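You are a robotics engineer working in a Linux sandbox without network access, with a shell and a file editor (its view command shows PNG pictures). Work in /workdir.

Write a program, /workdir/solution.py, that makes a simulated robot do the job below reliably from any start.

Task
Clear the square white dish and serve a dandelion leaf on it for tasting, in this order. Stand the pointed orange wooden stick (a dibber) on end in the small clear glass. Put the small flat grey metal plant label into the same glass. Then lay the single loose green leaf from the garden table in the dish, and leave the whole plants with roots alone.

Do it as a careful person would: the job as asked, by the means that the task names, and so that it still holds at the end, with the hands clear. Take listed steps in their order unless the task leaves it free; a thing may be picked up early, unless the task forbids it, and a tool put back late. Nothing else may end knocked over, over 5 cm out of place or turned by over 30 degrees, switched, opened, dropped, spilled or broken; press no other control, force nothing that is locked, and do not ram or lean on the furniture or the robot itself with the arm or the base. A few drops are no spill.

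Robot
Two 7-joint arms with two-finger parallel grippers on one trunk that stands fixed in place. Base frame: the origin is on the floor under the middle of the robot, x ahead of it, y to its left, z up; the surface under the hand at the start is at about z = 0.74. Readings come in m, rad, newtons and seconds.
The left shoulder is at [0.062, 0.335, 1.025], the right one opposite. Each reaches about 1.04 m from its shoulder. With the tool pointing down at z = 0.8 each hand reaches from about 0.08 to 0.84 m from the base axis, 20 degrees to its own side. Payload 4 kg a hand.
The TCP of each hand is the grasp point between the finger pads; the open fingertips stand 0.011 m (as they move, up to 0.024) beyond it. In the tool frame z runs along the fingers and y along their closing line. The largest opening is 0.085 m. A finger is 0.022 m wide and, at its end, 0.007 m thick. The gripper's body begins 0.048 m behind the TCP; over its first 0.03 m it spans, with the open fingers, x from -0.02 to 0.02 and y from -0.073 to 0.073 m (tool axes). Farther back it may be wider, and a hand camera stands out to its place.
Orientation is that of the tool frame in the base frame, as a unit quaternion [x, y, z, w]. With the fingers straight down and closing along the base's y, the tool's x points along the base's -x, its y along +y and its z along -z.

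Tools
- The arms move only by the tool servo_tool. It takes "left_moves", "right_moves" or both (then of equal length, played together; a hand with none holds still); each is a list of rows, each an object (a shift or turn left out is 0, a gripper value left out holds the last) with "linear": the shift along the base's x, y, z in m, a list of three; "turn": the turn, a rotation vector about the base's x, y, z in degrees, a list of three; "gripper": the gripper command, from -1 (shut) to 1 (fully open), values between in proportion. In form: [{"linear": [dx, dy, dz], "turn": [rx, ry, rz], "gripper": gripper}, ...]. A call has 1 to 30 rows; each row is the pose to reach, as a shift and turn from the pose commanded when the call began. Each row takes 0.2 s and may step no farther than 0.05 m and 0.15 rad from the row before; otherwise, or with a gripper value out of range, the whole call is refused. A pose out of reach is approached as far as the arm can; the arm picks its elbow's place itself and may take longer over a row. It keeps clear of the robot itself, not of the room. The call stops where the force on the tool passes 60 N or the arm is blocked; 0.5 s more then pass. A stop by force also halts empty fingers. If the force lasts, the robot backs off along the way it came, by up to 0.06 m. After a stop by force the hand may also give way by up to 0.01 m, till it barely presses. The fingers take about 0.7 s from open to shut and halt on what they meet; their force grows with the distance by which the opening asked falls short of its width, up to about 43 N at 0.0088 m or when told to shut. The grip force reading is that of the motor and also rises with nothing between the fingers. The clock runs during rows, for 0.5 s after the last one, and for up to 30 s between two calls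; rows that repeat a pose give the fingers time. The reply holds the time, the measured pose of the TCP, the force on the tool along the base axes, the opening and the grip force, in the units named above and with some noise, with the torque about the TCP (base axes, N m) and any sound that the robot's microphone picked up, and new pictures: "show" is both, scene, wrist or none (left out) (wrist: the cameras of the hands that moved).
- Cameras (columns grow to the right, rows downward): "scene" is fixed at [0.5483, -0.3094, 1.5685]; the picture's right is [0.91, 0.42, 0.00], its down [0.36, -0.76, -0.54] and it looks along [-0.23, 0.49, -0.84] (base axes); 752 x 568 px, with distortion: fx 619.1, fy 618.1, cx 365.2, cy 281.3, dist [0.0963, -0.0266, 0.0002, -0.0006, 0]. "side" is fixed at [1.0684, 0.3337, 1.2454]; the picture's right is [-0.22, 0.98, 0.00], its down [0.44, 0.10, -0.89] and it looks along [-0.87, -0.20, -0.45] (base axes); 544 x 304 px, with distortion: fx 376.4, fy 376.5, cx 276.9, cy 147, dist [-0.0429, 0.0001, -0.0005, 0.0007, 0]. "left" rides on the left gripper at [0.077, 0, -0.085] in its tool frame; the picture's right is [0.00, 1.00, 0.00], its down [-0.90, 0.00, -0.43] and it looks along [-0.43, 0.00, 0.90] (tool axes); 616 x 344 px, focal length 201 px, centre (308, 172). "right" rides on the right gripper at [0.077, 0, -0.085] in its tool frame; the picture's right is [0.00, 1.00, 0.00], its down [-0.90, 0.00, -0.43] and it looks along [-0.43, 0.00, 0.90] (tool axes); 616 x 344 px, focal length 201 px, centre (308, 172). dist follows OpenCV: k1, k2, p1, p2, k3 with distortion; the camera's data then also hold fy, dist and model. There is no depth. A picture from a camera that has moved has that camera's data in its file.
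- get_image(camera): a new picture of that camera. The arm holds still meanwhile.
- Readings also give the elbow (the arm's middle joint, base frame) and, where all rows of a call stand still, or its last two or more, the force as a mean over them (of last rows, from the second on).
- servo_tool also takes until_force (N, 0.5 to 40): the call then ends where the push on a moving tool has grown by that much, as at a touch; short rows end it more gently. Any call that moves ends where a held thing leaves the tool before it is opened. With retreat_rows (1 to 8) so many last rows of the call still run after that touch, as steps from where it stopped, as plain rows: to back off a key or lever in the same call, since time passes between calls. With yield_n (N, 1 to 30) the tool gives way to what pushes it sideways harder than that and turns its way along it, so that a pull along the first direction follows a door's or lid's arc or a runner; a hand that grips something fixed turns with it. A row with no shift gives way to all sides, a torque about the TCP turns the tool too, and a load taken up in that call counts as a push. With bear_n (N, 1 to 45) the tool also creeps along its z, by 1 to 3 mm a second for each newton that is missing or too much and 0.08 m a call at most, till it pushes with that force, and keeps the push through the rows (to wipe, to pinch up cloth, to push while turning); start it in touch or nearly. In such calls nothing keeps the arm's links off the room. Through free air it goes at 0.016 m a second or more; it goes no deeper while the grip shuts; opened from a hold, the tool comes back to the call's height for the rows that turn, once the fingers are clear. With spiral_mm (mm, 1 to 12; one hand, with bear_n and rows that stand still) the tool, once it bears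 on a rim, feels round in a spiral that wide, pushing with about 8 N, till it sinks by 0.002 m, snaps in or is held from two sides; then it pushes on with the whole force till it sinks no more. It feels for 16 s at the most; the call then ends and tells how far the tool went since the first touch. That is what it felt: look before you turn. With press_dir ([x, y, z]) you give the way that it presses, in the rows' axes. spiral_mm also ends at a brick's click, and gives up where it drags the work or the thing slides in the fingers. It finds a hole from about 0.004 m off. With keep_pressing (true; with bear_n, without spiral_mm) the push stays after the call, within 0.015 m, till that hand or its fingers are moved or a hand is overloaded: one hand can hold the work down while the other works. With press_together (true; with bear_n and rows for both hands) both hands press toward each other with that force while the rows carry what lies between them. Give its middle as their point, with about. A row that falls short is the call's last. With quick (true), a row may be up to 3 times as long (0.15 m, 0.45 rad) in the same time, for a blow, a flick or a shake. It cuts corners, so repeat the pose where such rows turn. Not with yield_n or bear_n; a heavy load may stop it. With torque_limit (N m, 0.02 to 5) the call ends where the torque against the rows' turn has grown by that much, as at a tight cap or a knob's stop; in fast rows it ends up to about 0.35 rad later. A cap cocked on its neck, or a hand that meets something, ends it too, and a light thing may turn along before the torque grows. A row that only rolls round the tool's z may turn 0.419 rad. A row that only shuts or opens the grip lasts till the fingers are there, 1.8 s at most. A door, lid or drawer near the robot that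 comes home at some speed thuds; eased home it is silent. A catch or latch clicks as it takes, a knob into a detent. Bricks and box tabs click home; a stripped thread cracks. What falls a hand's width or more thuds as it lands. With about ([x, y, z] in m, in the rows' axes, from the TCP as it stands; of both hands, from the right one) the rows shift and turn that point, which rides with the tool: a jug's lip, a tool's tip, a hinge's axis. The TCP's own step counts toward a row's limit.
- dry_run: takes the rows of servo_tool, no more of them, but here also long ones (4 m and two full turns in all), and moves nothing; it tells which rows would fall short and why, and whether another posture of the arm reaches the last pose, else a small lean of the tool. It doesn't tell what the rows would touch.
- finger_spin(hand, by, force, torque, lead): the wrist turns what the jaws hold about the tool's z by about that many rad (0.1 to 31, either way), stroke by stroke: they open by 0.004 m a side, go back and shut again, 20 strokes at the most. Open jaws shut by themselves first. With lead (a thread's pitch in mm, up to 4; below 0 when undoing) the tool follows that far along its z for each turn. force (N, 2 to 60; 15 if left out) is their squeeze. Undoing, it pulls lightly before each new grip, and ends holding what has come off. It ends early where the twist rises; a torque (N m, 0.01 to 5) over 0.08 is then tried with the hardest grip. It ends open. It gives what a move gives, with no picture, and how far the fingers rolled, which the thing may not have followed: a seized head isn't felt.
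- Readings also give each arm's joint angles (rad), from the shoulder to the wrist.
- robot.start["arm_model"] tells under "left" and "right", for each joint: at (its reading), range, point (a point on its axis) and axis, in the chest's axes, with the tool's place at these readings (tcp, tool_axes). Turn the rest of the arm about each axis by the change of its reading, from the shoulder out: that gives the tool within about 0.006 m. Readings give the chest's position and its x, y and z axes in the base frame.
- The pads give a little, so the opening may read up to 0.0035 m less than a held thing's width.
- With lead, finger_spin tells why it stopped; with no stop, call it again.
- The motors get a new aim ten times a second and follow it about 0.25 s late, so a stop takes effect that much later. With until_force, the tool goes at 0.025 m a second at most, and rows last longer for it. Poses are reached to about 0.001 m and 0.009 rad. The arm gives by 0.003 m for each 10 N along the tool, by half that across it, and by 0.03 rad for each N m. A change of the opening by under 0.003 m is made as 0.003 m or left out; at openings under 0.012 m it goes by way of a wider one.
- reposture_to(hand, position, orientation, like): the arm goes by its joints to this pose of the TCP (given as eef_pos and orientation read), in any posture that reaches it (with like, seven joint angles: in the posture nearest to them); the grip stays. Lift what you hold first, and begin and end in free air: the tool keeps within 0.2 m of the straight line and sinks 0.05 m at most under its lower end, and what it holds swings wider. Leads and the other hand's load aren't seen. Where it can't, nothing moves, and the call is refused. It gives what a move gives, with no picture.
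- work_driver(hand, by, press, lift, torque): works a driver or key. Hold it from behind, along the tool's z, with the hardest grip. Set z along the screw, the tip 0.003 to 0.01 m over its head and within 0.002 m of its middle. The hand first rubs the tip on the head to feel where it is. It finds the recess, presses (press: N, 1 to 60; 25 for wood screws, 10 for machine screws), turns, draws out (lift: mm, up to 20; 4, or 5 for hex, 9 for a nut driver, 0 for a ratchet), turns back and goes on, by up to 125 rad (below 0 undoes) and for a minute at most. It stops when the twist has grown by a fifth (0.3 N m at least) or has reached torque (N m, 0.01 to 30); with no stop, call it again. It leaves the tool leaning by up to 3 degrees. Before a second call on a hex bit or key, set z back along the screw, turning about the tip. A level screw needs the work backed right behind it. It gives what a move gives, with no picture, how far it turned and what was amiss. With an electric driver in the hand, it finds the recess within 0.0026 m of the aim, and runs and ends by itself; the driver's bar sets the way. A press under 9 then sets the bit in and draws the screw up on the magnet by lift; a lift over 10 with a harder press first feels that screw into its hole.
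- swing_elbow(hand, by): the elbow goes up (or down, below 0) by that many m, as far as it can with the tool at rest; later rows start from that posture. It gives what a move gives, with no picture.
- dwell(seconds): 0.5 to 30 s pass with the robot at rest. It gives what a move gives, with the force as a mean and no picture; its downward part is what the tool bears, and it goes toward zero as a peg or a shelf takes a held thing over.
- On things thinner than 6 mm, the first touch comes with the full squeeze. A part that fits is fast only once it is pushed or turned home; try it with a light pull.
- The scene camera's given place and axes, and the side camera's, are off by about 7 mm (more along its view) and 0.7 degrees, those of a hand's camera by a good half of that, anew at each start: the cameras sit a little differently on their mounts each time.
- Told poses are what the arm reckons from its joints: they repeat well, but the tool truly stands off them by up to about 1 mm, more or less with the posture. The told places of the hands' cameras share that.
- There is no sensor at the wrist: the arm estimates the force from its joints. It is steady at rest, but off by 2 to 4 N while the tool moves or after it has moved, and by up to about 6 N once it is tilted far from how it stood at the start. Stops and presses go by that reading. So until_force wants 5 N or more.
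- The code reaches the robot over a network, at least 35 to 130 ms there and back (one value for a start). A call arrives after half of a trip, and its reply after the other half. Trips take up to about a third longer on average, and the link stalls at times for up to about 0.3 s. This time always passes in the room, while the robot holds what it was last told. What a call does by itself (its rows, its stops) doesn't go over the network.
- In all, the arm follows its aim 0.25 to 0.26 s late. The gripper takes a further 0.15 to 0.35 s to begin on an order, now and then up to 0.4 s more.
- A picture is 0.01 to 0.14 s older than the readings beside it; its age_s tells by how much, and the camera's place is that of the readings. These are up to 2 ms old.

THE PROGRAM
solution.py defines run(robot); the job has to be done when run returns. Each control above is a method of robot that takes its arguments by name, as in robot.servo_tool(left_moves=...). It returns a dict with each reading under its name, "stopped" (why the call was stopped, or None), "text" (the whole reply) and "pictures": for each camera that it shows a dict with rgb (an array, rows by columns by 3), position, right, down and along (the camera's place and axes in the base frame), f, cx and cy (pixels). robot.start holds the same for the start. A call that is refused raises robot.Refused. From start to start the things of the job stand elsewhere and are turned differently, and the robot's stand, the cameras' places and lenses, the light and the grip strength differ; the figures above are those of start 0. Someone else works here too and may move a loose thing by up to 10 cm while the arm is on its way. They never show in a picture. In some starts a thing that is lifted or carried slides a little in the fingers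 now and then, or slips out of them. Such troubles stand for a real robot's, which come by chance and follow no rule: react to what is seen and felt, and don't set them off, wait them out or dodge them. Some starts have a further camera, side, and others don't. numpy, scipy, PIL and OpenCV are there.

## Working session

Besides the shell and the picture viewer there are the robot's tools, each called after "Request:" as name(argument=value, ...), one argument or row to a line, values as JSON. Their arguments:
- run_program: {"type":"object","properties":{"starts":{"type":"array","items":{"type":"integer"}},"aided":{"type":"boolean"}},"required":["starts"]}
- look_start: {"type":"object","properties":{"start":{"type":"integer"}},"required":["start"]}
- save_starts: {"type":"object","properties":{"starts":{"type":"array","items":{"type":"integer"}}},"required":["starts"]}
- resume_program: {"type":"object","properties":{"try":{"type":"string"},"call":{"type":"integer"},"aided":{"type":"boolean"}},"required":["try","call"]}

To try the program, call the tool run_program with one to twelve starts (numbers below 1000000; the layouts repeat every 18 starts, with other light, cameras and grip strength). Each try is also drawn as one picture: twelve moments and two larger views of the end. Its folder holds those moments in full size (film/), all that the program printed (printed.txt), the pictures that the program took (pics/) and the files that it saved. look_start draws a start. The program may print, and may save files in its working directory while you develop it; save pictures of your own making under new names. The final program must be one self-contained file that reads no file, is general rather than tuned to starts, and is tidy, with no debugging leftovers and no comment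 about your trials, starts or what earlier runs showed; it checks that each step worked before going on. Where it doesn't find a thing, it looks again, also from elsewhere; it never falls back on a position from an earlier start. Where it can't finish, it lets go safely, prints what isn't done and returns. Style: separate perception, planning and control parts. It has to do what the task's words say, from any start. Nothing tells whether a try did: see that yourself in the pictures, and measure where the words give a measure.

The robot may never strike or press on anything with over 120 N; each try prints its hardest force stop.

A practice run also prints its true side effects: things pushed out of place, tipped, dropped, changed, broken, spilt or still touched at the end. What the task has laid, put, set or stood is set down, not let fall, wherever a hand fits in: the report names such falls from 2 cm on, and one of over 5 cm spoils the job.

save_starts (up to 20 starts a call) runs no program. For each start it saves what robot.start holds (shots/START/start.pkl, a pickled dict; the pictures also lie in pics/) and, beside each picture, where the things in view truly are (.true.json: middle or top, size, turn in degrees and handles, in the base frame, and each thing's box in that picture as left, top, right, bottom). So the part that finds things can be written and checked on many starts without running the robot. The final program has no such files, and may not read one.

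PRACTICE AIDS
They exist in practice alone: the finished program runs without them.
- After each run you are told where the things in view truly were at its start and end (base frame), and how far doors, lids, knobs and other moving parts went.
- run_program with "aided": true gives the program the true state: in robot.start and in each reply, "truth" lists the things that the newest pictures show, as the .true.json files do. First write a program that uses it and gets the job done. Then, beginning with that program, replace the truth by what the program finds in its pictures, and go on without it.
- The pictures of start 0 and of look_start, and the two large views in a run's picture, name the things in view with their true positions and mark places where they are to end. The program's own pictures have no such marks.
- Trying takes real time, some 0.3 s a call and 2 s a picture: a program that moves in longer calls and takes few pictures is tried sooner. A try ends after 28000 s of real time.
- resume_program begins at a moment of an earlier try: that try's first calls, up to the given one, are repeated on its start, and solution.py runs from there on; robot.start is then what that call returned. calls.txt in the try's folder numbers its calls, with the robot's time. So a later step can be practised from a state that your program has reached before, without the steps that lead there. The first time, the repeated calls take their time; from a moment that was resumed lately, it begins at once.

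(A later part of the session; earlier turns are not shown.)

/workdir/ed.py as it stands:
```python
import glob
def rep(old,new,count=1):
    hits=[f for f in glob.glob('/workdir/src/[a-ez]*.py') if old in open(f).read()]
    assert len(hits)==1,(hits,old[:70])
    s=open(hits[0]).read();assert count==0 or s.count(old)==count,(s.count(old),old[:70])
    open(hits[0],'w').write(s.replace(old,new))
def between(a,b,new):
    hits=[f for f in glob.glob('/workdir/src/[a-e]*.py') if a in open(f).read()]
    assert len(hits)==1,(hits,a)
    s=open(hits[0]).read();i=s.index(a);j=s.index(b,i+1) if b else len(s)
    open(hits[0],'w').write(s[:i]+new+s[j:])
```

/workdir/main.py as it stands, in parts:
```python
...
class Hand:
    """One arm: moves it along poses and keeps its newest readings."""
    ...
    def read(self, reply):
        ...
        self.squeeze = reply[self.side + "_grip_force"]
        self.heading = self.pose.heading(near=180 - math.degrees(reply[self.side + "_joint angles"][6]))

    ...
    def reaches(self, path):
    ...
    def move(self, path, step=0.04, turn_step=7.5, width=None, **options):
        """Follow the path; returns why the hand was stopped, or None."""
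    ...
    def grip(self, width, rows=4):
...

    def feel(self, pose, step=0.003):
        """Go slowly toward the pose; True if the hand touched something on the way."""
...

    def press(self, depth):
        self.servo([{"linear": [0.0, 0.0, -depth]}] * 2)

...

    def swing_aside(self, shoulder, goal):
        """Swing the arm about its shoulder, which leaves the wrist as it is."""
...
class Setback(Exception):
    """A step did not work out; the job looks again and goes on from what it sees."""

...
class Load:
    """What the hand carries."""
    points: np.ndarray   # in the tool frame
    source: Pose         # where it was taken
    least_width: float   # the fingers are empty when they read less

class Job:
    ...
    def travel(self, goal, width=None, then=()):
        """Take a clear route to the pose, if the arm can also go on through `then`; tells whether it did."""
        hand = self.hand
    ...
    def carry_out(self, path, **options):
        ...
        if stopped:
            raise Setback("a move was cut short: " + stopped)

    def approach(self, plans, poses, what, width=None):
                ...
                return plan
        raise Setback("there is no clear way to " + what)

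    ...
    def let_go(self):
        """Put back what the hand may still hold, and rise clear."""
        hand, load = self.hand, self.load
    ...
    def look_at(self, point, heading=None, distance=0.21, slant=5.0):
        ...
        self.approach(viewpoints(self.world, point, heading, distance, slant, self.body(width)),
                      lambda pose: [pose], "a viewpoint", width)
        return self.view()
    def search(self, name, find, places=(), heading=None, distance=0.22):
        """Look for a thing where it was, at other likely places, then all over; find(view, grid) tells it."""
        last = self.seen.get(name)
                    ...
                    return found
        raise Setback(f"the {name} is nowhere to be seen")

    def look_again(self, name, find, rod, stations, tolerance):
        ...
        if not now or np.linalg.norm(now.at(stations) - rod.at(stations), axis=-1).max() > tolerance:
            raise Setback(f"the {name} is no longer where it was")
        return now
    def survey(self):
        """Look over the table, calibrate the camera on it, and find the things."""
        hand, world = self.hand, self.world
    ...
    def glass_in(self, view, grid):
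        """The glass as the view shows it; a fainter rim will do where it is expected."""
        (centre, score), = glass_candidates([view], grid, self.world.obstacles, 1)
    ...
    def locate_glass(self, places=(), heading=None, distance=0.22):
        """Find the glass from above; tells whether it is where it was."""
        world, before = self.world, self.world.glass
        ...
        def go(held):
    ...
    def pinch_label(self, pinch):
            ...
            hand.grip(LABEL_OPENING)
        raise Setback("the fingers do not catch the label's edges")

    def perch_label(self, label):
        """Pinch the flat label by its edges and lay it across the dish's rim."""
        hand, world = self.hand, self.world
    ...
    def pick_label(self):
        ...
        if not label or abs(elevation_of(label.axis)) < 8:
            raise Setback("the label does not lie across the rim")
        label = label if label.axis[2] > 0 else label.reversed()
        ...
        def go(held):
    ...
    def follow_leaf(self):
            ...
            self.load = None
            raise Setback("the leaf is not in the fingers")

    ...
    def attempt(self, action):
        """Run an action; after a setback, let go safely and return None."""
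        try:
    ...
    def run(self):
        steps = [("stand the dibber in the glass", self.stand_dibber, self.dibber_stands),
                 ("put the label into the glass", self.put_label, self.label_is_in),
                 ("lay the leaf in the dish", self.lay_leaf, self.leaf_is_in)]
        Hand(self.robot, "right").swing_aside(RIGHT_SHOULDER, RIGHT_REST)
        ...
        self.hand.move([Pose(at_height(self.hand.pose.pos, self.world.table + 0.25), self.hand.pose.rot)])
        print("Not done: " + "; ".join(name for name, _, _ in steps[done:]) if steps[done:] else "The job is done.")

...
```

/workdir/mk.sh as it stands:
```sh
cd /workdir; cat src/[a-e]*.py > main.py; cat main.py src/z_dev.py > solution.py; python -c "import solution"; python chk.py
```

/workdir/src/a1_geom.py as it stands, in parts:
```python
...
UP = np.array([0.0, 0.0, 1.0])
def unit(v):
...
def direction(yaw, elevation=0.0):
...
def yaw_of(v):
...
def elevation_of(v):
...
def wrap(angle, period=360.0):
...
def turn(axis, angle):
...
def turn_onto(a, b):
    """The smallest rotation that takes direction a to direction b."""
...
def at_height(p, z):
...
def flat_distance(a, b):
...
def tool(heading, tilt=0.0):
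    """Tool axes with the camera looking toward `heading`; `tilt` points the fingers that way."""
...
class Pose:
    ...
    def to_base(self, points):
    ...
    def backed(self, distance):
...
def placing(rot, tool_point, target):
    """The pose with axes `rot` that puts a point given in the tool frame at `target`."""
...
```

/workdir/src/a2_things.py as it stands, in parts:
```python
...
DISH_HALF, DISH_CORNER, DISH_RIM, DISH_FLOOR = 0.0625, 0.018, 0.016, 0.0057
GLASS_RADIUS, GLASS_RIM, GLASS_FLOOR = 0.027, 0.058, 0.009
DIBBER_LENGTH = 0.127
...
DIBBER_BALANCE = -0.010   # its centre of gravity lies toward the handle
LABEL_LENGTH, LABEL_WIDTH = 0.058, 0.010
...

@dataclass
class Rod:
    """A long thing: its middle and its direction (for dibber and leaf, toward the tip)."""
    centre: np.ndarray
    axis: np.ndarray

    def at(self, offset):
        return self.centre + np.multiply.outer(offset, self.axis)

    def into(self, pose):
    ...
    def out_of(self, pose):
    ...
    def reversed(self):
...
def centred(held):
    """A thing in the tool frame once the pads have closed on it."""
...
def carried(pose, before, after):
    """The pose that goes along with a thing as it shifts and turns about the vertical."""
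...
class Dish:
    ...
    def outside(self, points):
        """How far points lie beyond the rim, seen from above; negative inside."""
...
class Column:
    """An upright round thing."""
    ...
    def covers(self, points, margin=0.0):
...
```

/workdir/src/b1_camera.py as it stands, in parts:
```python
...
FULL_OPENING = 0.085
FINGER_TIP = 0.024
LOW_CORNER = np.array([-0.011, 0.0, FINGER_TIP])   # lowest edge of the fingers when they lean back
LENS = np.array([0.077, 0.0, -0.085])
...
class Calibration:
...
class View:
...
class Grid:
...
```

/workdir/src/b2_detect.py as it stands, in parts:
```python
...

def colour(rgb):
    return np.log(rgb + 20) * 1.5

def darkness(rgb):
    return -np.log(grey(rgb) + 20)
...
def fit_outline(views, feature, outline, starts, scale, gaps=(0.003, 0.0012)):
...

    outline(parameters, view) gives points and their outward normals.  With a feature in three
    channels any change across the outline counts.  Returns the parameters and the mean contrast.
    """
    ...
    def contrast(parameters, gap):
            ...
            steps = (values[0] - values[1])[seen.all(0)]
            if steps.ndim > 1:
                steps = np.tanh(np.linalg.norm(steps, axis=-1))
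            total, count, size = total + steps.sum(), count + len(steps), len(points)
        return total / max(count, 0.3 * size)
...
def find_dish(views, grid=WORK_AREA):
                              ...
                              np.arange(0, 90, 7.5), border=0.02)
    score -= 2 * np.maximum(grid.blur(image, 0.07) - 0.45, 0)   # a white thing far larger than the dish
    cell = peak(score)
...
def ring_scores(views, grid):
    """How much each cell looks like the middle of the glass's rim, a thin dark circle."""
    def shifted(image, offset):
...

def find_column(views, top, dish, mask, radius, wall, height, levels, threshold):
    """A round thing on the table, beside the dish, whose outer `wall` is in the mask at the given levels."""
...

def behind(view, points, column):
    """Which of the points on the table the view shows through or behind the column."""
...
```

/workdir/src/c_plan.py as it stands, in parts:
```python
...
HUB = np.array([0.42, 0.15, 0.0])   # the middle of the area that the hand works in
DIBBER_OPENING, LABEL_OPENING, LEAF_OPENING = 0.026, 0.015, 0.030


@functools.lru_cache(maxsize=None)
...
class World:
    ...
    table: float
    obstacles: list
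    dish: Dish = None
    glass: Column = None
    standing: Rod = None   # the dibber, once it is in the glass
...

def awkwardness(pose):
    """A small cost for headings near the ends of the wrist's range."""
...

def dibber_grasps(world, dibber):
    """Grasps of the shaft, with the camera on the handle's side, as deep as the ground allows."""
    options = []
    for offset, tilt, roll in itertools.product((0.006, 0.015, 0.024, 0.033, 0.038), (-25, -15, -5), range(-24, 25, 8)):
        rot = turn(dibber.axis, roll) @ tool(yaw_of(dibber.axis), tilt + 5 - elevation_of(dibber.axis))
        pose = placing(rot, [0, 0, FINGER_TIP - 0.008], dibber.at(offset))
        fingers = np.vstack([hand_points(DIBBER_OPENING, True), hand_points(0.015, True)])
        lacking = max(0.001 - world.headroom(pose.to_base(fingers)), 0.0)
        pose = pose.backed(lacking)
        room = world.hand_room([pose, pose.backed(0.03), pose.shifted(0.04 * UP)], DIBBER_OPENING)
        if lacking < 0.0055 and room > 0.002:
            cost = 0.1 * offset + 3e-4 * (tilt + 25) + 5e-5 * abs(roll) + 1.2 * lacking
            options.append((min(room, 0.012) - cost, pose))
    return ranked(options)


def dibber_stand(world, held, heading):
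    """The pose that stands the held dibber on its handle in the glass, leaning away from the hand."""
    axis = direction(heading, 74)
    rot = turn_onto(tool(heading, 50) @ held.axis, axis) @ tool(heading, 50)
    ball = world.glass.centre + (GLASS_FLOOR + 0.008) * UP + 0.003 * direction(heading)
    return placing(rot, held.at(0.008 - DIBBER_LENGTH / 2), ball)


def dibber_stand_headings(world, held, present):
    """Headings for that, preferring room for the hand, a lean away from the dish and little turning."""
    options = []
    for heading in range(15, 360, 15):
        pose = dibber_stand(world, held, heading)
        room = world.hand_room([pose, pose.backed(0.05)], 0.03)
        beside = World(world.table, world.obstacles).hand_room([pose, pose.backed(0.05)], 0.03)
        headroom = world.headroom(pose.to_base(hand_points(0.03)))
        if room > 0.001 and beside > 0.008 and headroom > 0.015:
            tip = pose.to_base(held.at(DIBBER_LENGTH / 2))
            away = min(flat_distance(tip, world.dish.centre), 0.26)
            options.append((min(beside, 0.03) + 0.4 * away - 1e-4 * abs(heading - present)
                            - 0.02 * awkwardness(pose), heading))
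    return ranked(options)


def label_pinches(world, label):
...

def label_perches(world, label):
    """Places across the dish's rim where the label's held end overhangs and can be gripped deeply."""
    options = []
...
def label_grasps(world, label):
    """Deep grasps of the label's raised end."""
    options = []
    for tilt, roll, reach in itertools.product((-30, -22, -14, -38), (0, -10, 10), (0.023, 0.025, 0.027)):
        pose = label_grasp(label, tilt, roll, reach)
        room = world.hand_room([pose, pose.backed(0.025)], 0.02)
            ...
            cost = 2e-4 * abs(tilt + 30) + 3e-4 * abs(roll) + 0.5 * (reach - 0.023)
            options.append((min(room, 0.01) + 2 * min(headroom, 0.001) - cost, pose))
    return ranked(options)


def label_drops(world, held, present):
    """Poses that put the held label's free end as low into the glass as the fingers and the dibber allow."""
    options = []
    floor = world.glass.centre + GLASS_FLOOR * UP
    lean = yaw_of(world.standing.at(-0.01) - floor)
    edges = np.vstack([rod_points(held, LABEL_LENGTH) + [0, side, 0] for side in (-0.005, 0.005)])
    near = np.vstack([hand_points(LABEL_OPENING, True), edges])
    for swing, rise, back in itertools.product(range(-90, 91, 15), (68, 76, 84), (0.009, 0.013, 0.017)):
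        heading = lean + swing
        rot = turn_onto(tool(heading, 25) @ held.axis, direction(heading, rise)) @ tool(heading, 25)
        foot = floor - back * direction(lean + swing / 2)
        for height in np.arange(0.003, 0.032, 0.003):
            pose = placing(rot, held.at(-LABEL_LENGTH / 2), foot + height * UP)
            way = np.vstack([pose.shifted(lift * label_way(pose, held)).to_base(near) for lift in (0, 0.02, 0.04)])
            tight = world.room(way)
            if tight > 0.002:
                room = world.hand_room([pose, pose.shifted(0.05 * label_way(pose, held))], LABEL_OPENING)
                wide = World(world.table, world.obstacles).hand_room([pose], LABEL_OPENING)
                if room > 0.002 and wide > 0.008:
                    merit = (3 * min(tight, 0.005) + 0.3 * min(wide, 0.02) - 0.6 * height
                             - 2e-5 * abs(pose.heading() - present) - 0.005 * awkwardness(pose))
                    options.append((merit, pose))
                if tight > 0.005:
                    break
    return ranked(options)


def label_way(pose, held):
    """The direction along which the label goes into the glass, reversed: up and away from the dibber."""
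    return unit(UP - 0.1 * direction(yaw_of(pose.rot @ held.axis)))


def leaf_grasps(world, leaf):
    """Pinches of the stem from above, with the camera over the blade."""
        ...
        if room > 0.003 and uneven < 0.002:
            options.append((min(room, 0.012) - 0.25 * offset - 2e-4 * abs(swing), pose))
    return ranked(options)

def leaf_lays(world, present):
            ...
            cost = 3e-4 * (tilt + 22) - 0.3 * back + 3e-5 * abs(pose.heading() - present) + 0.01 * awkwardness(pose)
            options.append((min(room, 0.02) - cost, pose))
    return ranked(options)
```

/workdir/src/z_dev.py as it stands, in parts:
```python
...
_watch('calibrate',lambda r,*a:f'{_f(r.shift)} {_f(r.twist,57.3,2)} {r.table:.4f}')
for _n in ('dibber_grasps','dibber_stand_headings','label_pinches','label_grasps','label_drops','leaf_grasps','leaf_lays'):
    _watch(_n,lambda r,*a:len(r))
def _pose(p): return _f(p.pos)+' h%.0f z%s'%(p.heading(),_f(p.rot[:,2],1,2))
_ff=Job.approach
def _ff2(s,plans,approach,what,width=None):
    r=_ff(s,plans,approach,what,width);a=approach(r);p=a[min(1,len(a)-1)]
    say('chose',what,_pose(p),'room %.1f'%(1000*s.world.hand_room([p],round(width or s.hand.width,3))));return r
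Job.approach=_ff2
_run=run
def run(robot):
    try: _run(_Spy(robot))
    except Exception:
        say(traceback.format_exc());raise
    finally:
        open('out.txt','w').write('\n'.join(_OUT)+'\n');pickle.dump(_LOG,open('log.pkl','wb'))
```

```bash
cd /workdir && cat > t1.py <<'E'
from ed import *
between("def find_column(","def behind(",'''def find_column(views, grid, free, mask, radius, wall, height, levels, threshold):
    """A round thing in the free cells whose outer `wall` is in the mask at the given levels."""
    image, seen = grid.mean(views, mask, [views[0].table + z for z in levels])
    image = image[tuple(ndimage.distance_transform_edt(seen < 0.5, return_distances=False, return_indices=True))]
    score = free * match_shape(grid, image, lambda a, b: np.abs(np.hypot(a, b) - radius + wall / 2) - wall / 2,
                               radius, border=0.02)[0]
    cell = peak(score)
    return Column(at_height(grid.xy[cell], views[0].table), radius, height) if score[cell] > threshold else None


def find_pole(views, grid, free):
    """The parasol's pole stands where its red-brown strip begins, seen from each camera outward."""
    votes, points = 0.0, grid.at(views[0].table)
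    for view in views:
        mask = is_pole(view.rgb) * view.open
        away = unit((points - view.position) * [1, 1, 0])
        shaft = np.minimum(view.sample(mask, points)[0], view.sample(mask, points + 0.03 * away)[0])
        before, seen = view.sample(mask, points - 0.035 * away)
        votes = votes + free * grid.blur(shaft * (1 - before) * seen, 0.008)
    return Column(points[peak(votes)], 0.024, 1.5) if votes.max() > 0.15 else None


def find_obstacles(views, top, dish):
    grid = Grid((0.60, 0.12), (0.42, 0.62), 0.003)
    free = top.covers(grid.xy) & (dish.outside(grid.at(0.0)) > 0.02)
    spool = find_column(views, grid, free, is_twine, 0.036, 0.036, 0.079, (0.04, 0.06, 0.077), 0.2)
    bowl = find_column(views, grid, free, is_bowl, 0.140, 0.140, 0.112, (0.11,), 0.3)
    ashtray = find_column(views, grid, free, whiteness, 0.040, 0.006, 0.027, (0.026,), 0.2)
    return [column for column in (spool, bowl, ashtray, find_pole(views, grid, free)) if column]


''')
# ---------------- planning
rep('''    obstacles: list
    dish''','''    obstacles: list
    top: Column = None
    dish''')
rep('''def awkwardness(pose):''','''@dataclass
class Grasp:
    hover: Pose   # from here the hand goes straight in
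    pose: Pose
    thing: Rod


def awkwardness(pose):''')
between("def dibber_grasps(","def label_perches(",'''def dibber_grasps(world, dibber):
    """Grasps of the shaft, with the camera on the handle's side, as deep as the ground allows."""
    options = []
    fingers = np.vstack([hand_points(DIBBER_OPENING, True), hand_points(0.015, True)])
    for offset, tilt, roll in itertools.product((0.016, 0.022, 0.028, 0.034, 0.039), (-32, -22), range(-24, 25, 8)):
        rot = turn(dibber.axis, roll) @ tool(yaw_of(dibber.axis), tilt + elevation_of(dibber.axis))
        pose = placing(rot, [0, 0, FINGER_TIP - 0.008], dibber.at(offset))
        lacking = max(0.001 - world.headroom(pose.to_base(fingers)), 0.0)
        pose = pose.shifted(lacking * UP)
        bite = dibber.centre[2] + dibber.axis[2] * offset - pose.to_base(LOW_CORNER)[2]
        room = world.hand_room([pose, pose.backed(0.03), pose.shifted(0.04 * UP)], DIBBER_OPENING)
        if bite > 0.004 and lacking < 0.008 and room > 0.002:
            cost = 0.3 * abs(offset - 0.028) + 4e-4 * (tilt + 32) + 1e-4 * abs(roll) + lacking
            options.append((min(room, 0.012) - cost, Grasp(pose.backed(0.05), pose, dibber)))
    return ranked(options)


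def dibber_stand(world, held, heading):
    """Poses that stand the held dibber on its handle in the glass, at the side that it is to lean to.

    They are: over the glass's middle, inside it, on its floor, and backed off after letting go.
    """
    rot = turn_onto(tool(heading, 50) @ held.axis, direction(heading, 81)) @ tool(heading, 50)
    middle = placing(rot, held.at(0.008 - DIBBER_LENGTH / 2), world.glass.centre + (GLASS_FLOOR + 0.008) * UP)
    stand = middle.shifted(0.007 * direction(heading))
    return [middle.shifted(0.075 * UP), middle.shifted(0.022 * UP), stand, stand.backed(0.05)]


def dibber_stands(world, held, present):
    """The ways to do that, preferring room for the hand, a lean away from the dish and little turning."""
    options = []
    for heading in range(15, 360, 15):
        poses = dibber_stand(world, held, heading)
        stand = poses[2]
        beside = World(world.table, world.obstacles).hand_room(poses[2:], 0.03)
        headroom = world.headroom(stand.to_base(hand_points(0.03)))
        if world.hand_room(poses[2:], 0.03) > 0.001 and beside > 0.008 and headroom > 0.015:
            away = min(flat_distance(stand.to_base(held.at(DIBBER_LENGTH / 2)), world.dish.centre), 0.26)
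            cost = 1e-4 * abs(heading - present) + 0.02 * awkwardness(stand)
            options.append((min(beside, 0.03) + 0.4 * away - cost, poses))
    return ranked(options)


def label_pinches(world, label):
    """Grasps that set the fingers' low corners on the ground on both sides of one end of the flat label."""
    options = []
    for rod in (label, label.reversed()):
        perches = label_perches(world, rod)
        for tilt, offset in itertools.product((-15, -11, -20), (0.020, 0.014, 0.008)):
            corner = at_height(rod.at(offset), label.centre[2] - 0.001)
            pose = placing(tool(yaw_of(rod.axis), tilt), LOW_CORNER, corner)
            room = world.hand_room([pose, pose.shifted(0.03 * UP)], LABEL_OPENING)
            if perches and room > 0.002 and world.headroom(pose.to_base(hand_points(LABEL_OPENING, True))) > -0.0005:
                cost = (2e-4 * abs(tilt + 15) + 0.3 * abs(offset - 0.02) + 0.01 * awkwardness(pose)
                        + 1e-4 * abs(wrap(yaw_of(perches[0].axis) - yaw_of(rod.axis))))
                options.append((min(room, 0.01) - cost, Grasp(pose.shifted(0.04 * UP), pose, rod)))
    return ranked(options)


''')
rep('''    """Deep grasps of the label's raised end."""
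    options = []
''','''    """Deep grasps of the label's raised end."""
    options = []
    label = label if label.axis[2] > 0 else label.reversed()
''')
rep("2 * min(headroom, 0.001) - cost, pose))","2 * min(headroom, 0.001) - cost,\n                            Grasp(pose.backed(0.04), pose, label)))")
between("def label_drops(","def leaf_grasps(",'''def label_drops(world, held, present):
    """Ways to put the held label's free end as low into the glass as the fingers and the dibber allow.

    Each is a pose over the glass and a pose in which to let go.
    """
    options = []
    floor = world.glass.centre + GLASS_FLOOR * UP
    lean = yaw_of(world.standing.at(-0.01) - floor)
    edges = np.vstack([rod_points(held, LABEL_LENGTH) + [0, side, 0] for side in (-0.005, 0.005)])
    near = np.vstack([hand_points(LABEL_OPENING, True), edges])
    for swing, rise, back, share in itertools.product(range(-90, 91, 15), (70, 77, 84), (0.010, 0.014), (0.5, 1)):
        heading = lean + swing
        rot = turn_onto(tool(heading, 25) @ held.axis, direction(heading, rise)) @ tool(heading, 25)
        foot = floor - back * direction(lean + share * swing)
        way = direction(heading + 180, 84)
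        landing = world.room(placing(rot, held.at(-LABEL_LENGTH / 2), foot).to_base(edges))
        for height in np.arange(0.003, 0.032, 0.003):
            pose = placing(rot, held.at(-LABEL_LENGTH / 2), foot + height * UP)
            tight = world.room(np.vstack([pose.shifted(lift * way).to_base(near) for lift in (0, 0.02, 0.04)]))
            if tight > 0.002:
                poses = [pose.shifted(0.06 * way), pose]
                wide = World(world.table, world.obstacles).hand_room(poses, LABEL_OPENING)
                if wide > 0.008 and world.hand_room(poses, LABEL_OPENING) > 0.002:
                    merit = (3 * min(tight, 0.005) + 2 * min(landing, 0.003) + 0.3 * min(wide, 0.02) - 0.6 * height
                             - 2e-5 * abs(pose.heading() - present) - 0.005 * awkwardness(pose))
                    options.append((merit, poses))
                if tight > 0.005:
                    break
    return ranked(options)


''')
rep("2e-4 * abs(swing), pose))","2e-4 * abs(swing),\n                            Grasp(pose.shifted(0.085 * UP), pose, leaf)))")
rep("options.append((min(room, 0.02) - cost, pose))","options.append((min(room, 0.02) - cost, [pose.shifted(0.07 * UP), pose]))")
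# ---------------- control
between("    def feel(self","    def press(","")
rep('''        self.heading = self.pose.heading(near=180 - math.degrees(reply[self.side + "_joint angles"][6]))''',
'''        self.joints = reply[self.side + "_joint angles"]
        self.heading = self.pose.heading(near=180 - math.degrees(self.joints[6]))''')
rep('''    def swing_aside(''','''    def reposture(self, pose, joints):
        self.read(self.robot.reposture_to(hand=self.side, position=pose.pos.tolist(), like=joints,
                                          orientation=Rotation.from_matrix(pose.rot).as_quat().tolist()))

    def swing_aside(''')
E
python t1.py; cat > src/e_job.py <<'E'


# ======================================================================================
# The job
# ======================================================================================

RIGHT_SHOULDER, RIGHT_REST = np.array([0.062, -0.335, 1.025]), np.array([0.27, -0.58, 1.08])
EASY_POSTURE = [0.4, 0.1, 0.0, 1.7, 0.0, 1.3, -0.3]
SURVEY = [(75, -10, (0.45, -0.17, 1.06)), (130, -15, (0.42, 0.00, 1.02)), (180, 15, (0.55, 0.12, 1.09)),
          (180, -8, (0.43, 0.25, 1.05)), (230, -20, (0.53, 0.42, 1.07)), (285, -10, (0.52, 0.28, 1.03))]
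SWEEP = [(x, y) for x, ys in ((0.38, (-0.25, -0.05, 0.15, 0.35)), (0.56, (0.4, 0.2, 0.0, -0.2))) for y in ys]
ATTEMPTS = 6


class Setback(Exception):
    """A step did not work out; the job looks again and goes on from what it sees."""


@dataclass
class Load:
    """What the hand carries."""
    points: np.ndarray   # in the tool frame
    source: Pose         # where it was taken
    least_width: float   # the fingers are empty when they read less


class Job:
    def __init__(self, robot):
        self.robot = robot
        self.hand = Hand(robot, "left")
        self.calibration = Calibration(np.zeros(3), np.zeros(3), 0.74, np.ones(3))
        self.world = World(self.calibration.table, [])
        self.load = None
        self.last_view = None
        self.seen = {}   # where each thing was last seen
        self.leaf_laid = False

    # ---- Getting about ----

    def body(self, width=None):
        points = hand_points(round(max(width or 0, self.hand.width), 3))
        return np.vstack([points, self.load.points]) if self.load else points

    def carry_out(self, path, **options):
        stopped = self.hand.move(path, **options)
        if stopped:
            raise Setback("a move was cut short: " + stopped)

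    def feel(self, path, step=0.003):
        """Go slowly along the path; True if the hand touched something on the way."""
        stopped = self.hand.move(path, step=step, until_force=5)
        if stopped and "force" not in stopped:
            raise Setback("a move was cut short: " + stopped)
        return bool(stopped)

    def travel(self, goal, width=None, then=()):
        """Take a clear route to the pose, if the arm can also go on through `then`; tells whether it did."""
        hand = self.hand
        for path in itertools.islice(routes(self.world, hand.pose, hand.heading, goal, self.body(width)), 0, 4, 3):
            if hand.reaches(path + list(then)):
                self.carry_out(path, width=width)
                return True
        return False

    def approach(self, plans, what, width=None):
        """Travel to the first pose of the best plan whose poses are all in reach."""
        for poses in itertools.islice(plans, 25):
            if self.travel(poses[0], width, poses[1:]):
                return poses
        raise Setback("there is no clear way to " + what)

    def take_up(self, points, least_width):
        self.load = Load(points, self.hand.pose, least_width)
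        self.check_load()

    def check_load(self):
        if self.hand.width < self.load.least_width:
            raise Setback("the fingers are empty")

    def release(self, width):
        self.load = None
        self.hand.grip(width)

    def let_go(self):
        """Put back what the hand may still hold, and rise clear."""
        hand, load = self.hand, self.load
        if load and hand.width > load.least_width:
            with contextlib.suppress(Setback):
                if not hand.pose.near(load.source, 0.03, 5):
                    self.travel(load.source.shifted(0.03 * UP))
                self.feel([Pose(at_height(hand.pose.pos, load.source.pos[2]), hand.pose.rot)])
        self.release(hand.width + 0.008)
        hand.move([hand.pose.shifted(0.04 * UP)], step=0.015)

    # ---- Looking ----

    def view(self):
        picture = self.hand.picture()
        self.last_view = View(picture, self.hand.pose, self.hand.width, self.calibration)
        return self.last_view

    def look_at(self, point, heading=None, distance=0.21, slant=5.0):
        heading = self.hand.heading if heading is None else heading
        width = None if self.load else FULL_OPENING
        if self.load:
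            point = point + 0.06 * direction(heading + 90)   # to see past it
        self.approach(([pose] for pose in viewpoints(self.world, point, heading, distance, slant, self.body(width))),
                      "a viewpoint", width)
        return self.view()

    def search(self, name, find, places=(), heading=None, distance=0.22):
        """Look for a thing where it was, at other likely places, then all over; find(view, grid) tells it."""
        last = self.seen.get(name)
        likely = ([last.centre] if last else []) + list(places)
        for index, place in enumerate(likely + SWEEP):
            point = at_height(place, self.world.table)
            try:
                view = self.look_at(point, heading, distance if index < len(likely) else 0.28)
                found = find(view, Grid(point[:2], 0.2, 0.0015))
                if found and flat_distance(found.centre, point) > 0.05:
                    view = self.look_at(at_height(found.centre, self.world.table), heading, distance)
                    found = find(view, Grid(found.centre[:2], 0.14, 0.0015))
            except Setback:
                found = None
            if self.load:
                self.check_load()
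            if found:
                self.seen[name] = found
                return found
        raise Setback(f"the {name} is nowhere to be seen")

    def close_in(self, name, find, plan, width):
        """Hover over a thing and look again, until the hand is at the start of a grasp that plan() still gives."""
        grasps = plan(self.world, self.seen[name])
        for _ in range(4):
            self.approach(([grasp.hover, grasp.pose] for grasp in grasps), "the " + name, width)
            found = find(self.view(), Grid(self.seen[name].centre[:2], 0.2, 0.0015))
            if not found:
                break
            self.seen[name] = found
            grasps = plan(self.world, found)
            for grasp in grasps:
                if grasp.hover.near(self.hand.pose, 0.008, 6):
                    return grasp
        raise Setback(f"the {name} is no longer where it was")

    def survey(self):
        """Look over the table, calibrate the camera on it, and find the things."""
        hand, world = self.hand, self.world
        views = [self.view()]
        if abs(hand.joints[0]) > 1.5:   # with its shoulder wound back the arm reaches few poses
            hand.reposture(Pose(at_height(HUB, world.table + 0.3), tool(180)), EASY_POSTURE)
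        for heading, tilt, lens in SURVEY if hand.heading < 180 else SURVEY[::-1]:
            if self.travel(placing(tool(heading, tilt), LENS, lens), FULL_OPENING):
                views.append(self.view())
        self.calibration = calibrate(views, self.calibration)
        world.table, world.top = self.calibration.table, find_table(views)
        world.dish = self.seen["dish"] = find_dish(views) or self.locate_dish()
        world.obstacles = find_obstacles(views, world.top, world.dish)
        self.seen["dibber"] = find_lying_dibber(views, WORK_AREA, world.dish)
        self.seen["leaf"] = find_leaf(views, WORK_AREA, world.table + 0.002)
        places = glass_candidates(views, Grid((0.5, 0.15), (0.3, 0.45), 0.0015), world.obstacles, 3)
        self.locate_glass([centre for centre, _ in places], 180)

    # ---- Dish and glass ----

    def locate_dish(self):
        self.world.dish = self.search("dish", lambda view, grid: find_dish([view], grid))
        return self.world.dish

    def track_dish(self, view):
        dish = find_dish([view], Grid(self.world.dish.centre[:2], 0.2, 0.002))
        if dish:
            self.world.dish = self.seen["dish"] = dish
        return dish

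    def glass_in(self, view, grid):
        """The glass as the view shows it; a fainter rim will do where it is expected."""
        (centre, score), = glass_candidates([view], grid, self.world.obstacles, 1)
        expected = self.world.glass and flat_distance(centre, self.world.glass.centre) < 0.008
        return Column(centre, GLASS_RADIUS, GLASS_RIM) if score > (0.38 if expected else 0.56) else None

    def locate_glass(self, places=(), heading=None, distance=0.22):
        """Find the glass from above; tells whether it is where it was."""
        world, before = self.world, self.world.glass
        world.glass = self.search("glass", self.glass_in, places, heading, distance)
        if world.standing:
            world.standing.centre += world.glass.centre - before.centre
        return before and flat_distance(before.centre, world.glass.centre) < 0.004

    def hover_over_glass(self, plan, held):
        """Bring the held thing to the start of a way into the glass, afresh if the glass has moved."""
        world, confirmed = self.world, False
        for _ in range(4):
            poses = self.approach(plan(world, held, self.hand.heading), "the glass")
            glass = self.glass_in(self.view(), Grid(world.glass.centre[:2], 0.14, 0.001))
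            self.check_load()
            if confirmed or glass and flat_distance(glass.centre, world.glass.centre) < 0.004:
                return poses
            confirmed = self.locate_glass(distance=0.27)
        raise Setback("the glass does not stay where it is seen")

    def inspect_glass(self):
        """Look at the glass from above and from two sides, and note how the dibber stands in it."""
        world = self.world
        lean = yaw_of(world.standing.axis) if world.standing else 180
        self.locate_glass(distance=0.27)
        views = [self.last_view]
        for side in (-45, 45):
            views.append(self.look_at(world.glass.centre + 0.04 * UP, lean + side, 0.22, 25))
        world.standing = find_standing_dibber(views, world.glass)
        return views

    # ---- The dibber ----

    def find_dibber(self, view, grid):
        self.track_dish(view)
        return find_lying_dibber([view], grid, self.world.dish)

    def pick_dibber(self):
        hand, world = self.hand, self.world
        last = self.seen.get("dibber")
        self.search("dibber", self.find_dibber, [world.dish.centre, world.glass.centre],
                    last and yaw_of(last.axis) % 360)
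        grasp = self.close_in("dibber", self.find_dibber, dibber_grasps, DIBBER_OPENING)
        self.carry_out([grasp.pose.backed(0.025)], step=0.015)
        self.feel([grasp.pose])
        hand.grip(0.0)
        held = centred(grasp.thing.into(hand.pose))
        self.take_up(rod_points(held, DIBBER_LENGTH), 0.006)
        if hand.width > 0.021 or not hand.pose.near(grasp.pose, 0.005, 3):
            raise Setback("the fingers do not sit on the dibber's shaft")
        self.carry_out([hand.pose.shifted(0.05 * UP)], step=0.015)
        return held

    def stand_dibber(self):
        held = self.pick_dibber()
        _, inside, stand, clear = self.hover_over_glass(dibber_stands, held)
        if self.feel([inside], 0.005):
            raise Setback("the dibber meets something on its way into the glass")
        if not self.feel([stand.shifted(0.01 * UP), stand.shifted(-0.007 * UP)], 0.0015):
            raise Setback("the dibber does not meet the glass's floor")
        self.world.standing = held.out_of(self.hand.pose)
        self.release(0.03)
        self.carry_out([clear], step=0.015)

    def dibber_is_in(self):
        self.inspect_glass()
        return bool(self.world.standing)

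    # ---- The label ----

    def find_label(self, view, grid):
        world = self.world
        self.track_dish(view)
        return find_lying_label(view, grid, world.top, world.dish, world.obstacles + [world.glass])

    def pinch_label(self, pose):
        """Set the fingers on the ground and close them on the label's edges, but not much further."""
        hand = self.hand
        for _ in range(3):
            self.carry_out([pose.shifted(0.004 * UP)], step=0.015)
            self.feel([pose.shifted(-0.004 * UP)], 0.001)
            hand.press(0.001)
            hand.grip(LABEL_SQUEEZE)
            if 0.0088 < hand.width < 0.012 and hand.squeeze > 3.5:
                return
            hand.grip(LABEL_OPENING)
        raise Setback("the fingers do not catch the label's edges")

    def perch_label(self):
        """Pinch the flat label by its edges and lay it across the dish's rim."""
        hand, world = self.hand, self.world
        grasp = self.close_in("label", self.find_label, label_pinches, LABEL_OPENING)
        label, perch = grasp.thing, label_perches(world, grasp.thing)[0]
        self.pinch_label(grasp.pose)
        self.take_up(rod_points(label.into(hand.pose), LABEL_LENGTH), 0.0085)
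        over = carried(hand.pose, label, Rod(at_height(perch.centre, world.table + DISH_RIM + 0.005), perch.axis))
        self.carry_out([hand.pose.shifted(0.004 * UP), Pose(at_height(hand.pose.pos, over.pos[2]), hand.pose.rot)],
                       step=0.008)
        if world.dish.outside(label.centre) > 0 or abs(over.heading() - hand.heading) > 30:
            self.carry_out([hand.pose.shifted(0.025 * UP)], step=0.012)
            self.approach([[over.shifted(0.025 * UP), over]], "the dish's rim")
        self.carry_out([over], step=0.012)
        self.release(0.02)
        self.carry_out([hand.pose.shifted(0.04 * UP)], step=0.015)
        self.seen["label"] = self.find_label(self.view(), Grid(perch.centre[:2], 0.14, 0.0015))

    def pick_label(self):
        hand, world = self.hand, self.world
        self.search("label", self.find_label, [world.dish.centre, world.glass.centre], 170)
        for _ in range(3):
            if self.seen["label"] and abs(elevation_of(self.seen["label"].axis)) < 8:
                self.perch_label()
        if not self.seen["label"]:
            raise Setback("the label does not lie across the rim")
        grasp = self.close_in("label", self.find_label, label_grasps, 0.02)
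        self.carry_out([grasp.pose.backed(0.02)], step=0.015)
        self.feel([grasp.pose])
        hand.grip(LABEL_SQUEEZE)
        held = centred(grasp.thing.into(hand.pose))
        self.take_up(rod_points(held, LABEL_LENGTH), 0.0085)
        self.carry_out([hand.pose.shifted(0.04 * UP)], step=0.012)
        self.check_load()
        return held

    def put_label(self):
        if not self.world.standing:
            raise Setback("the dibber is not seen standing in the glass")
        over, drop = self.hover_over_glass(label_drops, self.pick_label())
        if self.feel([drop], 0.004) and not self.hand.pose.near(drop, 0.015, 5):
            raise Setback("the label meets something on its way into the glass")
        self.seen["label"] = None
        self.release(LABEL_OPENING)
        self.carry_out([over], step=0.012)

    def label_is_in(self):
        """The label shows in the glass, beside the dibber, and the dish is clear."""
        world = self.world
        if label_in_glass(self.inspect_glass(), world.glass) < 0.15 or not world.standing:
            return False
        self.locate_dish()
        return not self.find_label(self.last_view, Grid(world.dish.centre[:2], 0.11, 0.0015))

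    # ---- The leaf ----

    def find_leaf(self, view, grid):
        return find_leaf([view], grid, self.world.table + 0.002)

    def pick_leaf(self):
        hand = self.hand
        self.search("leaf", self.find_leaf, [self.world.dish.centre], 150, 0.25)
        grasp = self.close_in("leaf", self.find_leaf, leaf_grasps, LEAF_OPENING)
        self.carry_out([grasp.pose.shifted(0.02 * UP), grasp.pose.shifted(0.005 * UP)], step=0.02)
        self.feel([grasp.pose.shifted(-0.005 * UP)], 0.001)
        hand.press(0.001)
        hand.grip(0.0)
        self.take_up(np.linspace([0, 0, FINGER_TIP], [0.1, 0, 0.07], 12), 0.0003)
        self.carry_out([hand.pose.shifted(0.07 * UP)], step=0.012)
        self.check_leaf()

    def check_leaf(self):
        if not leaf_in_fingers(self.view()):
            self.load = None
            raise Setback("the leaf is not in the fingers")

    def lay_leaf(self):
        hand, world = self.hand, self.world
        self.leaf_laid = False
        self.pick_leaf()
        for _ in range(4):
            over, lay = self.approach(leaf_lays(world, hand.heading), "the dish")
            self.check_leaf()
            planned = world.dish
            dish = self.track_dish(self.last_view) or self.locate_dish()
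            if flat_distance(dish.centre, planned.centre) < 0.005 and hand.pose.near(over, 0.005, 3):
                break
        else:
            raise Setback("the dish does not stay where it is seen")
        self.carry_out([lay.shifted(0.012 * UP)], step=0.012)
        self.feel([lay])
        self.seen["leaf"], self.leaf_laid = None, True
        self.release(0.02)
        self.carry_out([over], step=0.012)

    def leaf_is_in(self):
        dish = self.locate_dish()
        return self.leaf_laid and leaf_in_dish(self.last_view, dish)

    # ---- The whole ----

    def attempt(self, action):
        """Run an action; after a setback, let go safely and return None."""
        try:
            return action()
        except (Setback, self.robot.Refused) as setback:
            print(setback)
            self.let_go()
            return None

    def accomplish(self, step, check):
        for _ in range(ATTEMPTS):
            self.attempt(step)
            if self.attempt(check):
                return True
        return False

    def run(self):
        steps = [("stand the dibber in the glass", self.stand_dibber, self.dibber_is_in),
                 ("put the label into the glass", self.put_label, self.label_is_in),
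                 ("lay the leaf in the dish", self.lay_leaf, self.leaf_is_in)]
        Hand(self.robot, "right").swing_aside(RIGHT_SHOULDER, RIGHT_REST)
        done = 0
        if self.accomplish(self.survey, lambda: self.world.glass):
            while done < len(steps) and self.accomplish(*steps[done][1:]):
                done += 1
        self.hand.move([Pose(at_height(self.hand.pose.pos, self.world.table + 0.25), self.hand.pose.rot)])
        print("Not done: " + "; ".join(name for name, _, _ in steps[done:]) if steps[done:] else "The job is done.")


def run(robot):
    Job(robot).run()
E
cat > t1.py <<'E'
from ed import *
rep("DIBBER_OPENING, LABEL_OPENING, LEAF_OPENING = 0.026, 0.015, 0.030\n","DIBBER_OPENING, LABEL_OPENING, LEAF_OPENING = 0.026, 0.015, 0.030\nLABEL_SQUEEZE = 0.007   # the opening asked for to hold the label by its edges\n")
import re
s=open('src/z_dev.py').read()
s=re.sub(r"_watch\('find_held_dibber'.*\n_watch\('find_held_label'.*\n","",s)
s=s.replace("'dibber_stand_headings'","'dibber_stands'")
i=s.index("_ff=Job.approach");j=s.index("_run=run")
s=s[:i]+'''_ff=Job.approach
def _ff2(s,plans,what,width=None):
    a=_ff(s,plans,what,width);p=a[min(2 if len(a)==4 else 1,len(a)-1)]
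    say('chose',what,_pose(p),'room %.1f'%(1000*s.world.hand_room([p],round(width or s.hand.width,3))));return a
Job.approach=_ff2
def _inhand(s,tag):
    if s.load and len(s.load.points)==21 and s.robot.start.get('truth'):
        P=s.load.points;h=Rod(P[10],unit(P[20]-P[0]));L=np.linalg.norm(P[20]-P[0])
        say('inhand',tag,'dibber' if L>0.1 else 'label',_dev(DN if L>0.1 else LN,s.view() if tag=='rel' else s.last_view,h,-L/2))
_hg=Job.hover_over_glass
def _hg2(s,*a):
    r=_hg(s,*a);_inhand(s,'hover');return r
Job.hover_over_glass=_hg2
_rl=Job.release
def _rl2(s,w):
    _inhand(s,'rel');_rl(s,w)
Job.release=_rl2
'''+s[j:]
open('src/z_dev.py','w').write(s)
E
python t1.py; sh mk.sh; cat > t4.py <<'E'
from dl import *
import dl
# grasp and stand feasibility
dish=Dish(np.array([0.527,0.191,0.74]),71);w=World(0.74,[Column(np.array([0.506,0.086,0.74]),0.036,0.079)],None,dish,Column(np.array([0.343,0.22,0.74]),GLASS_RADIUS,GLASS_RIM))
for name,(x,y,yaw) in dict(rim=(0.48,0.162,161),table=(0.42,0.0,100),diag=(0.527,0.191,116),flip=(0.48,0.162,-19),rim2=(0.50,0.2,161)).items():
    d=resting(x,y,yaw,dish,DIBBER_LENGTH,dibber_radius,DIBBER_BALANCE);t=time.time();G=dibber_grasps(w,d);t=time.time()-t
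    out=[]
    for g in G[:1]+G[-1:]:
        h=centred(d.into(g.pose));off=(g.pose.to_base([0,0,0.016])-d.centre)@d.axis
        out.append('off %.3f tilt %.0f bite %.1f stands %d'%(off,math.degrees(math.asin(h.axis[2])),1000*(d.at(off)[2]-g.pose.to_base(LOW_CORNER)[2]),len(dibber_stands(w,h,180))))
    print(name,'el %.1f'%elevation_of(d.axis),len(G),'%.1fs'%t,out)
for off in (0.016,0.022,0.028):
    for tilt in(-32,-22):
        d=Rod(np.array([0.4,0,0.76]),direction(0));p=placing(tool(0,tilt),[0,0,0.016],d.at(off));print(off,tilt,len(dibber_stands(w,centred(d.into(p)),180)),end='; ')
lab=resting_label(0.475,0.2,166,dish);g=label_grasps(w,lab)[0];h=centred(g.thing.into(g.pose))
for ball,el in ((0.007,76),(0,67),(-0.012,54)):
    w.standing=Rod(w.glass.centre+[-ball,0,0.017]+0.0555*direction(180,el),direction(180,el));t=time.time();D=label_drops(w,h,170);p=D[0][1];r=h.out_of(p)
    print('\n',el,len(D),'%.1fs'%(time.time()-t),'foot',(r.at(-0.029)-w.glass.centre)*1000,'yaw %.0f el %.0f'%(yaw_of(r.axis),elevation_of(r.axis)),'room %.1f'%(1000*w.hand_room([p],0.015)),end='')
E
python t4.py
```

```text
unused: ['colour'] []
long: []
rim el 6.0 44 0.1s ['off 0.034 tilt -32 bite 12.0 stands 23', 'off 0.017 tilt -22 bite 4.4 stands 21']
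table el -2.6 0 0.1s []
diag el -2.6 9 0.1s ['off 0.028 tilt -32 bite 5.3 stands 23', 'off 0.039 tilt -22 bite 4.8 stands 23']
flip el -9.9 0 0.1s []
rim2 el 5.4 36 0.1s ['off 0.039 tilt -32 bite 12.1 stands 23', 'off 0.040 tilt -22 bite 4.9 stands 23']
0.016 -32 23; 0.016 -22 21; 0.022 -32 23; 0.022 -22 23; 0.028 -32 23; 0.028 -22 23; 
 76 290 1.0s foot [14.  0. 24.] yaw 180 el 70 room 5.3
 67 404 1.1s foot [14.  0. 24.] yaw 180 el 70 room 5.9
 54 282 0.9s foot [  0. -14.  27.] yaw 90 el 84 room 4.4
```

```bash
cd /workdir && cat > t1.py <<'E'
from ed import *
rep("if bite > 0.004 and lacking < 0.008 and room","if bite > 0.0033 and lacking < 0.0105 and room")
rep("lacking = max(0.001 - world.headroom","lacking = max(0.0005 - world.headroom")
between("def colour(rgb):","def darkness","")
rep('''            if steps.ndim > 1:
                steps = np.tanh(np.linalg.norm(steps, axis=-1))
''','')
rep('''outward normals.  With a feature in three
    channels any change across the outline counts.  Returns the parameters and the mean contrast.''','''outward normals.  Returns the parameters and the
    mean contrast.''')
E
python t1.py; sh mk.sh; python t4.py | head -5
```

```text
unused: [] []
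long: []
rim el 6.0 51 0.1s ['off 0.034 tilt -32 bite 12.0 stands 23', 'off 0.023 tilt -22 bite 3.6 stands 23']
table el -2.6 2 0.1s ['off 0.016 tilt -22 bite 3.4 stands 21', 'off 0.016 tilt -32 bite 3.4 stands 23']
diag el -2.6 14 0.1s ['off 0.028 tilt -32 bite 5.8 stands 23', 'off 0.016 tilt -22 bite 3.4 stands 21']
flip el -9.9 0 0.1s []
rim2 el 5.4 46 0.1s ['off 0.039 tilt -32 bite 12.1 stands 23', 'off 0.017 tilt -22 bite 4.3 stands 21']
```

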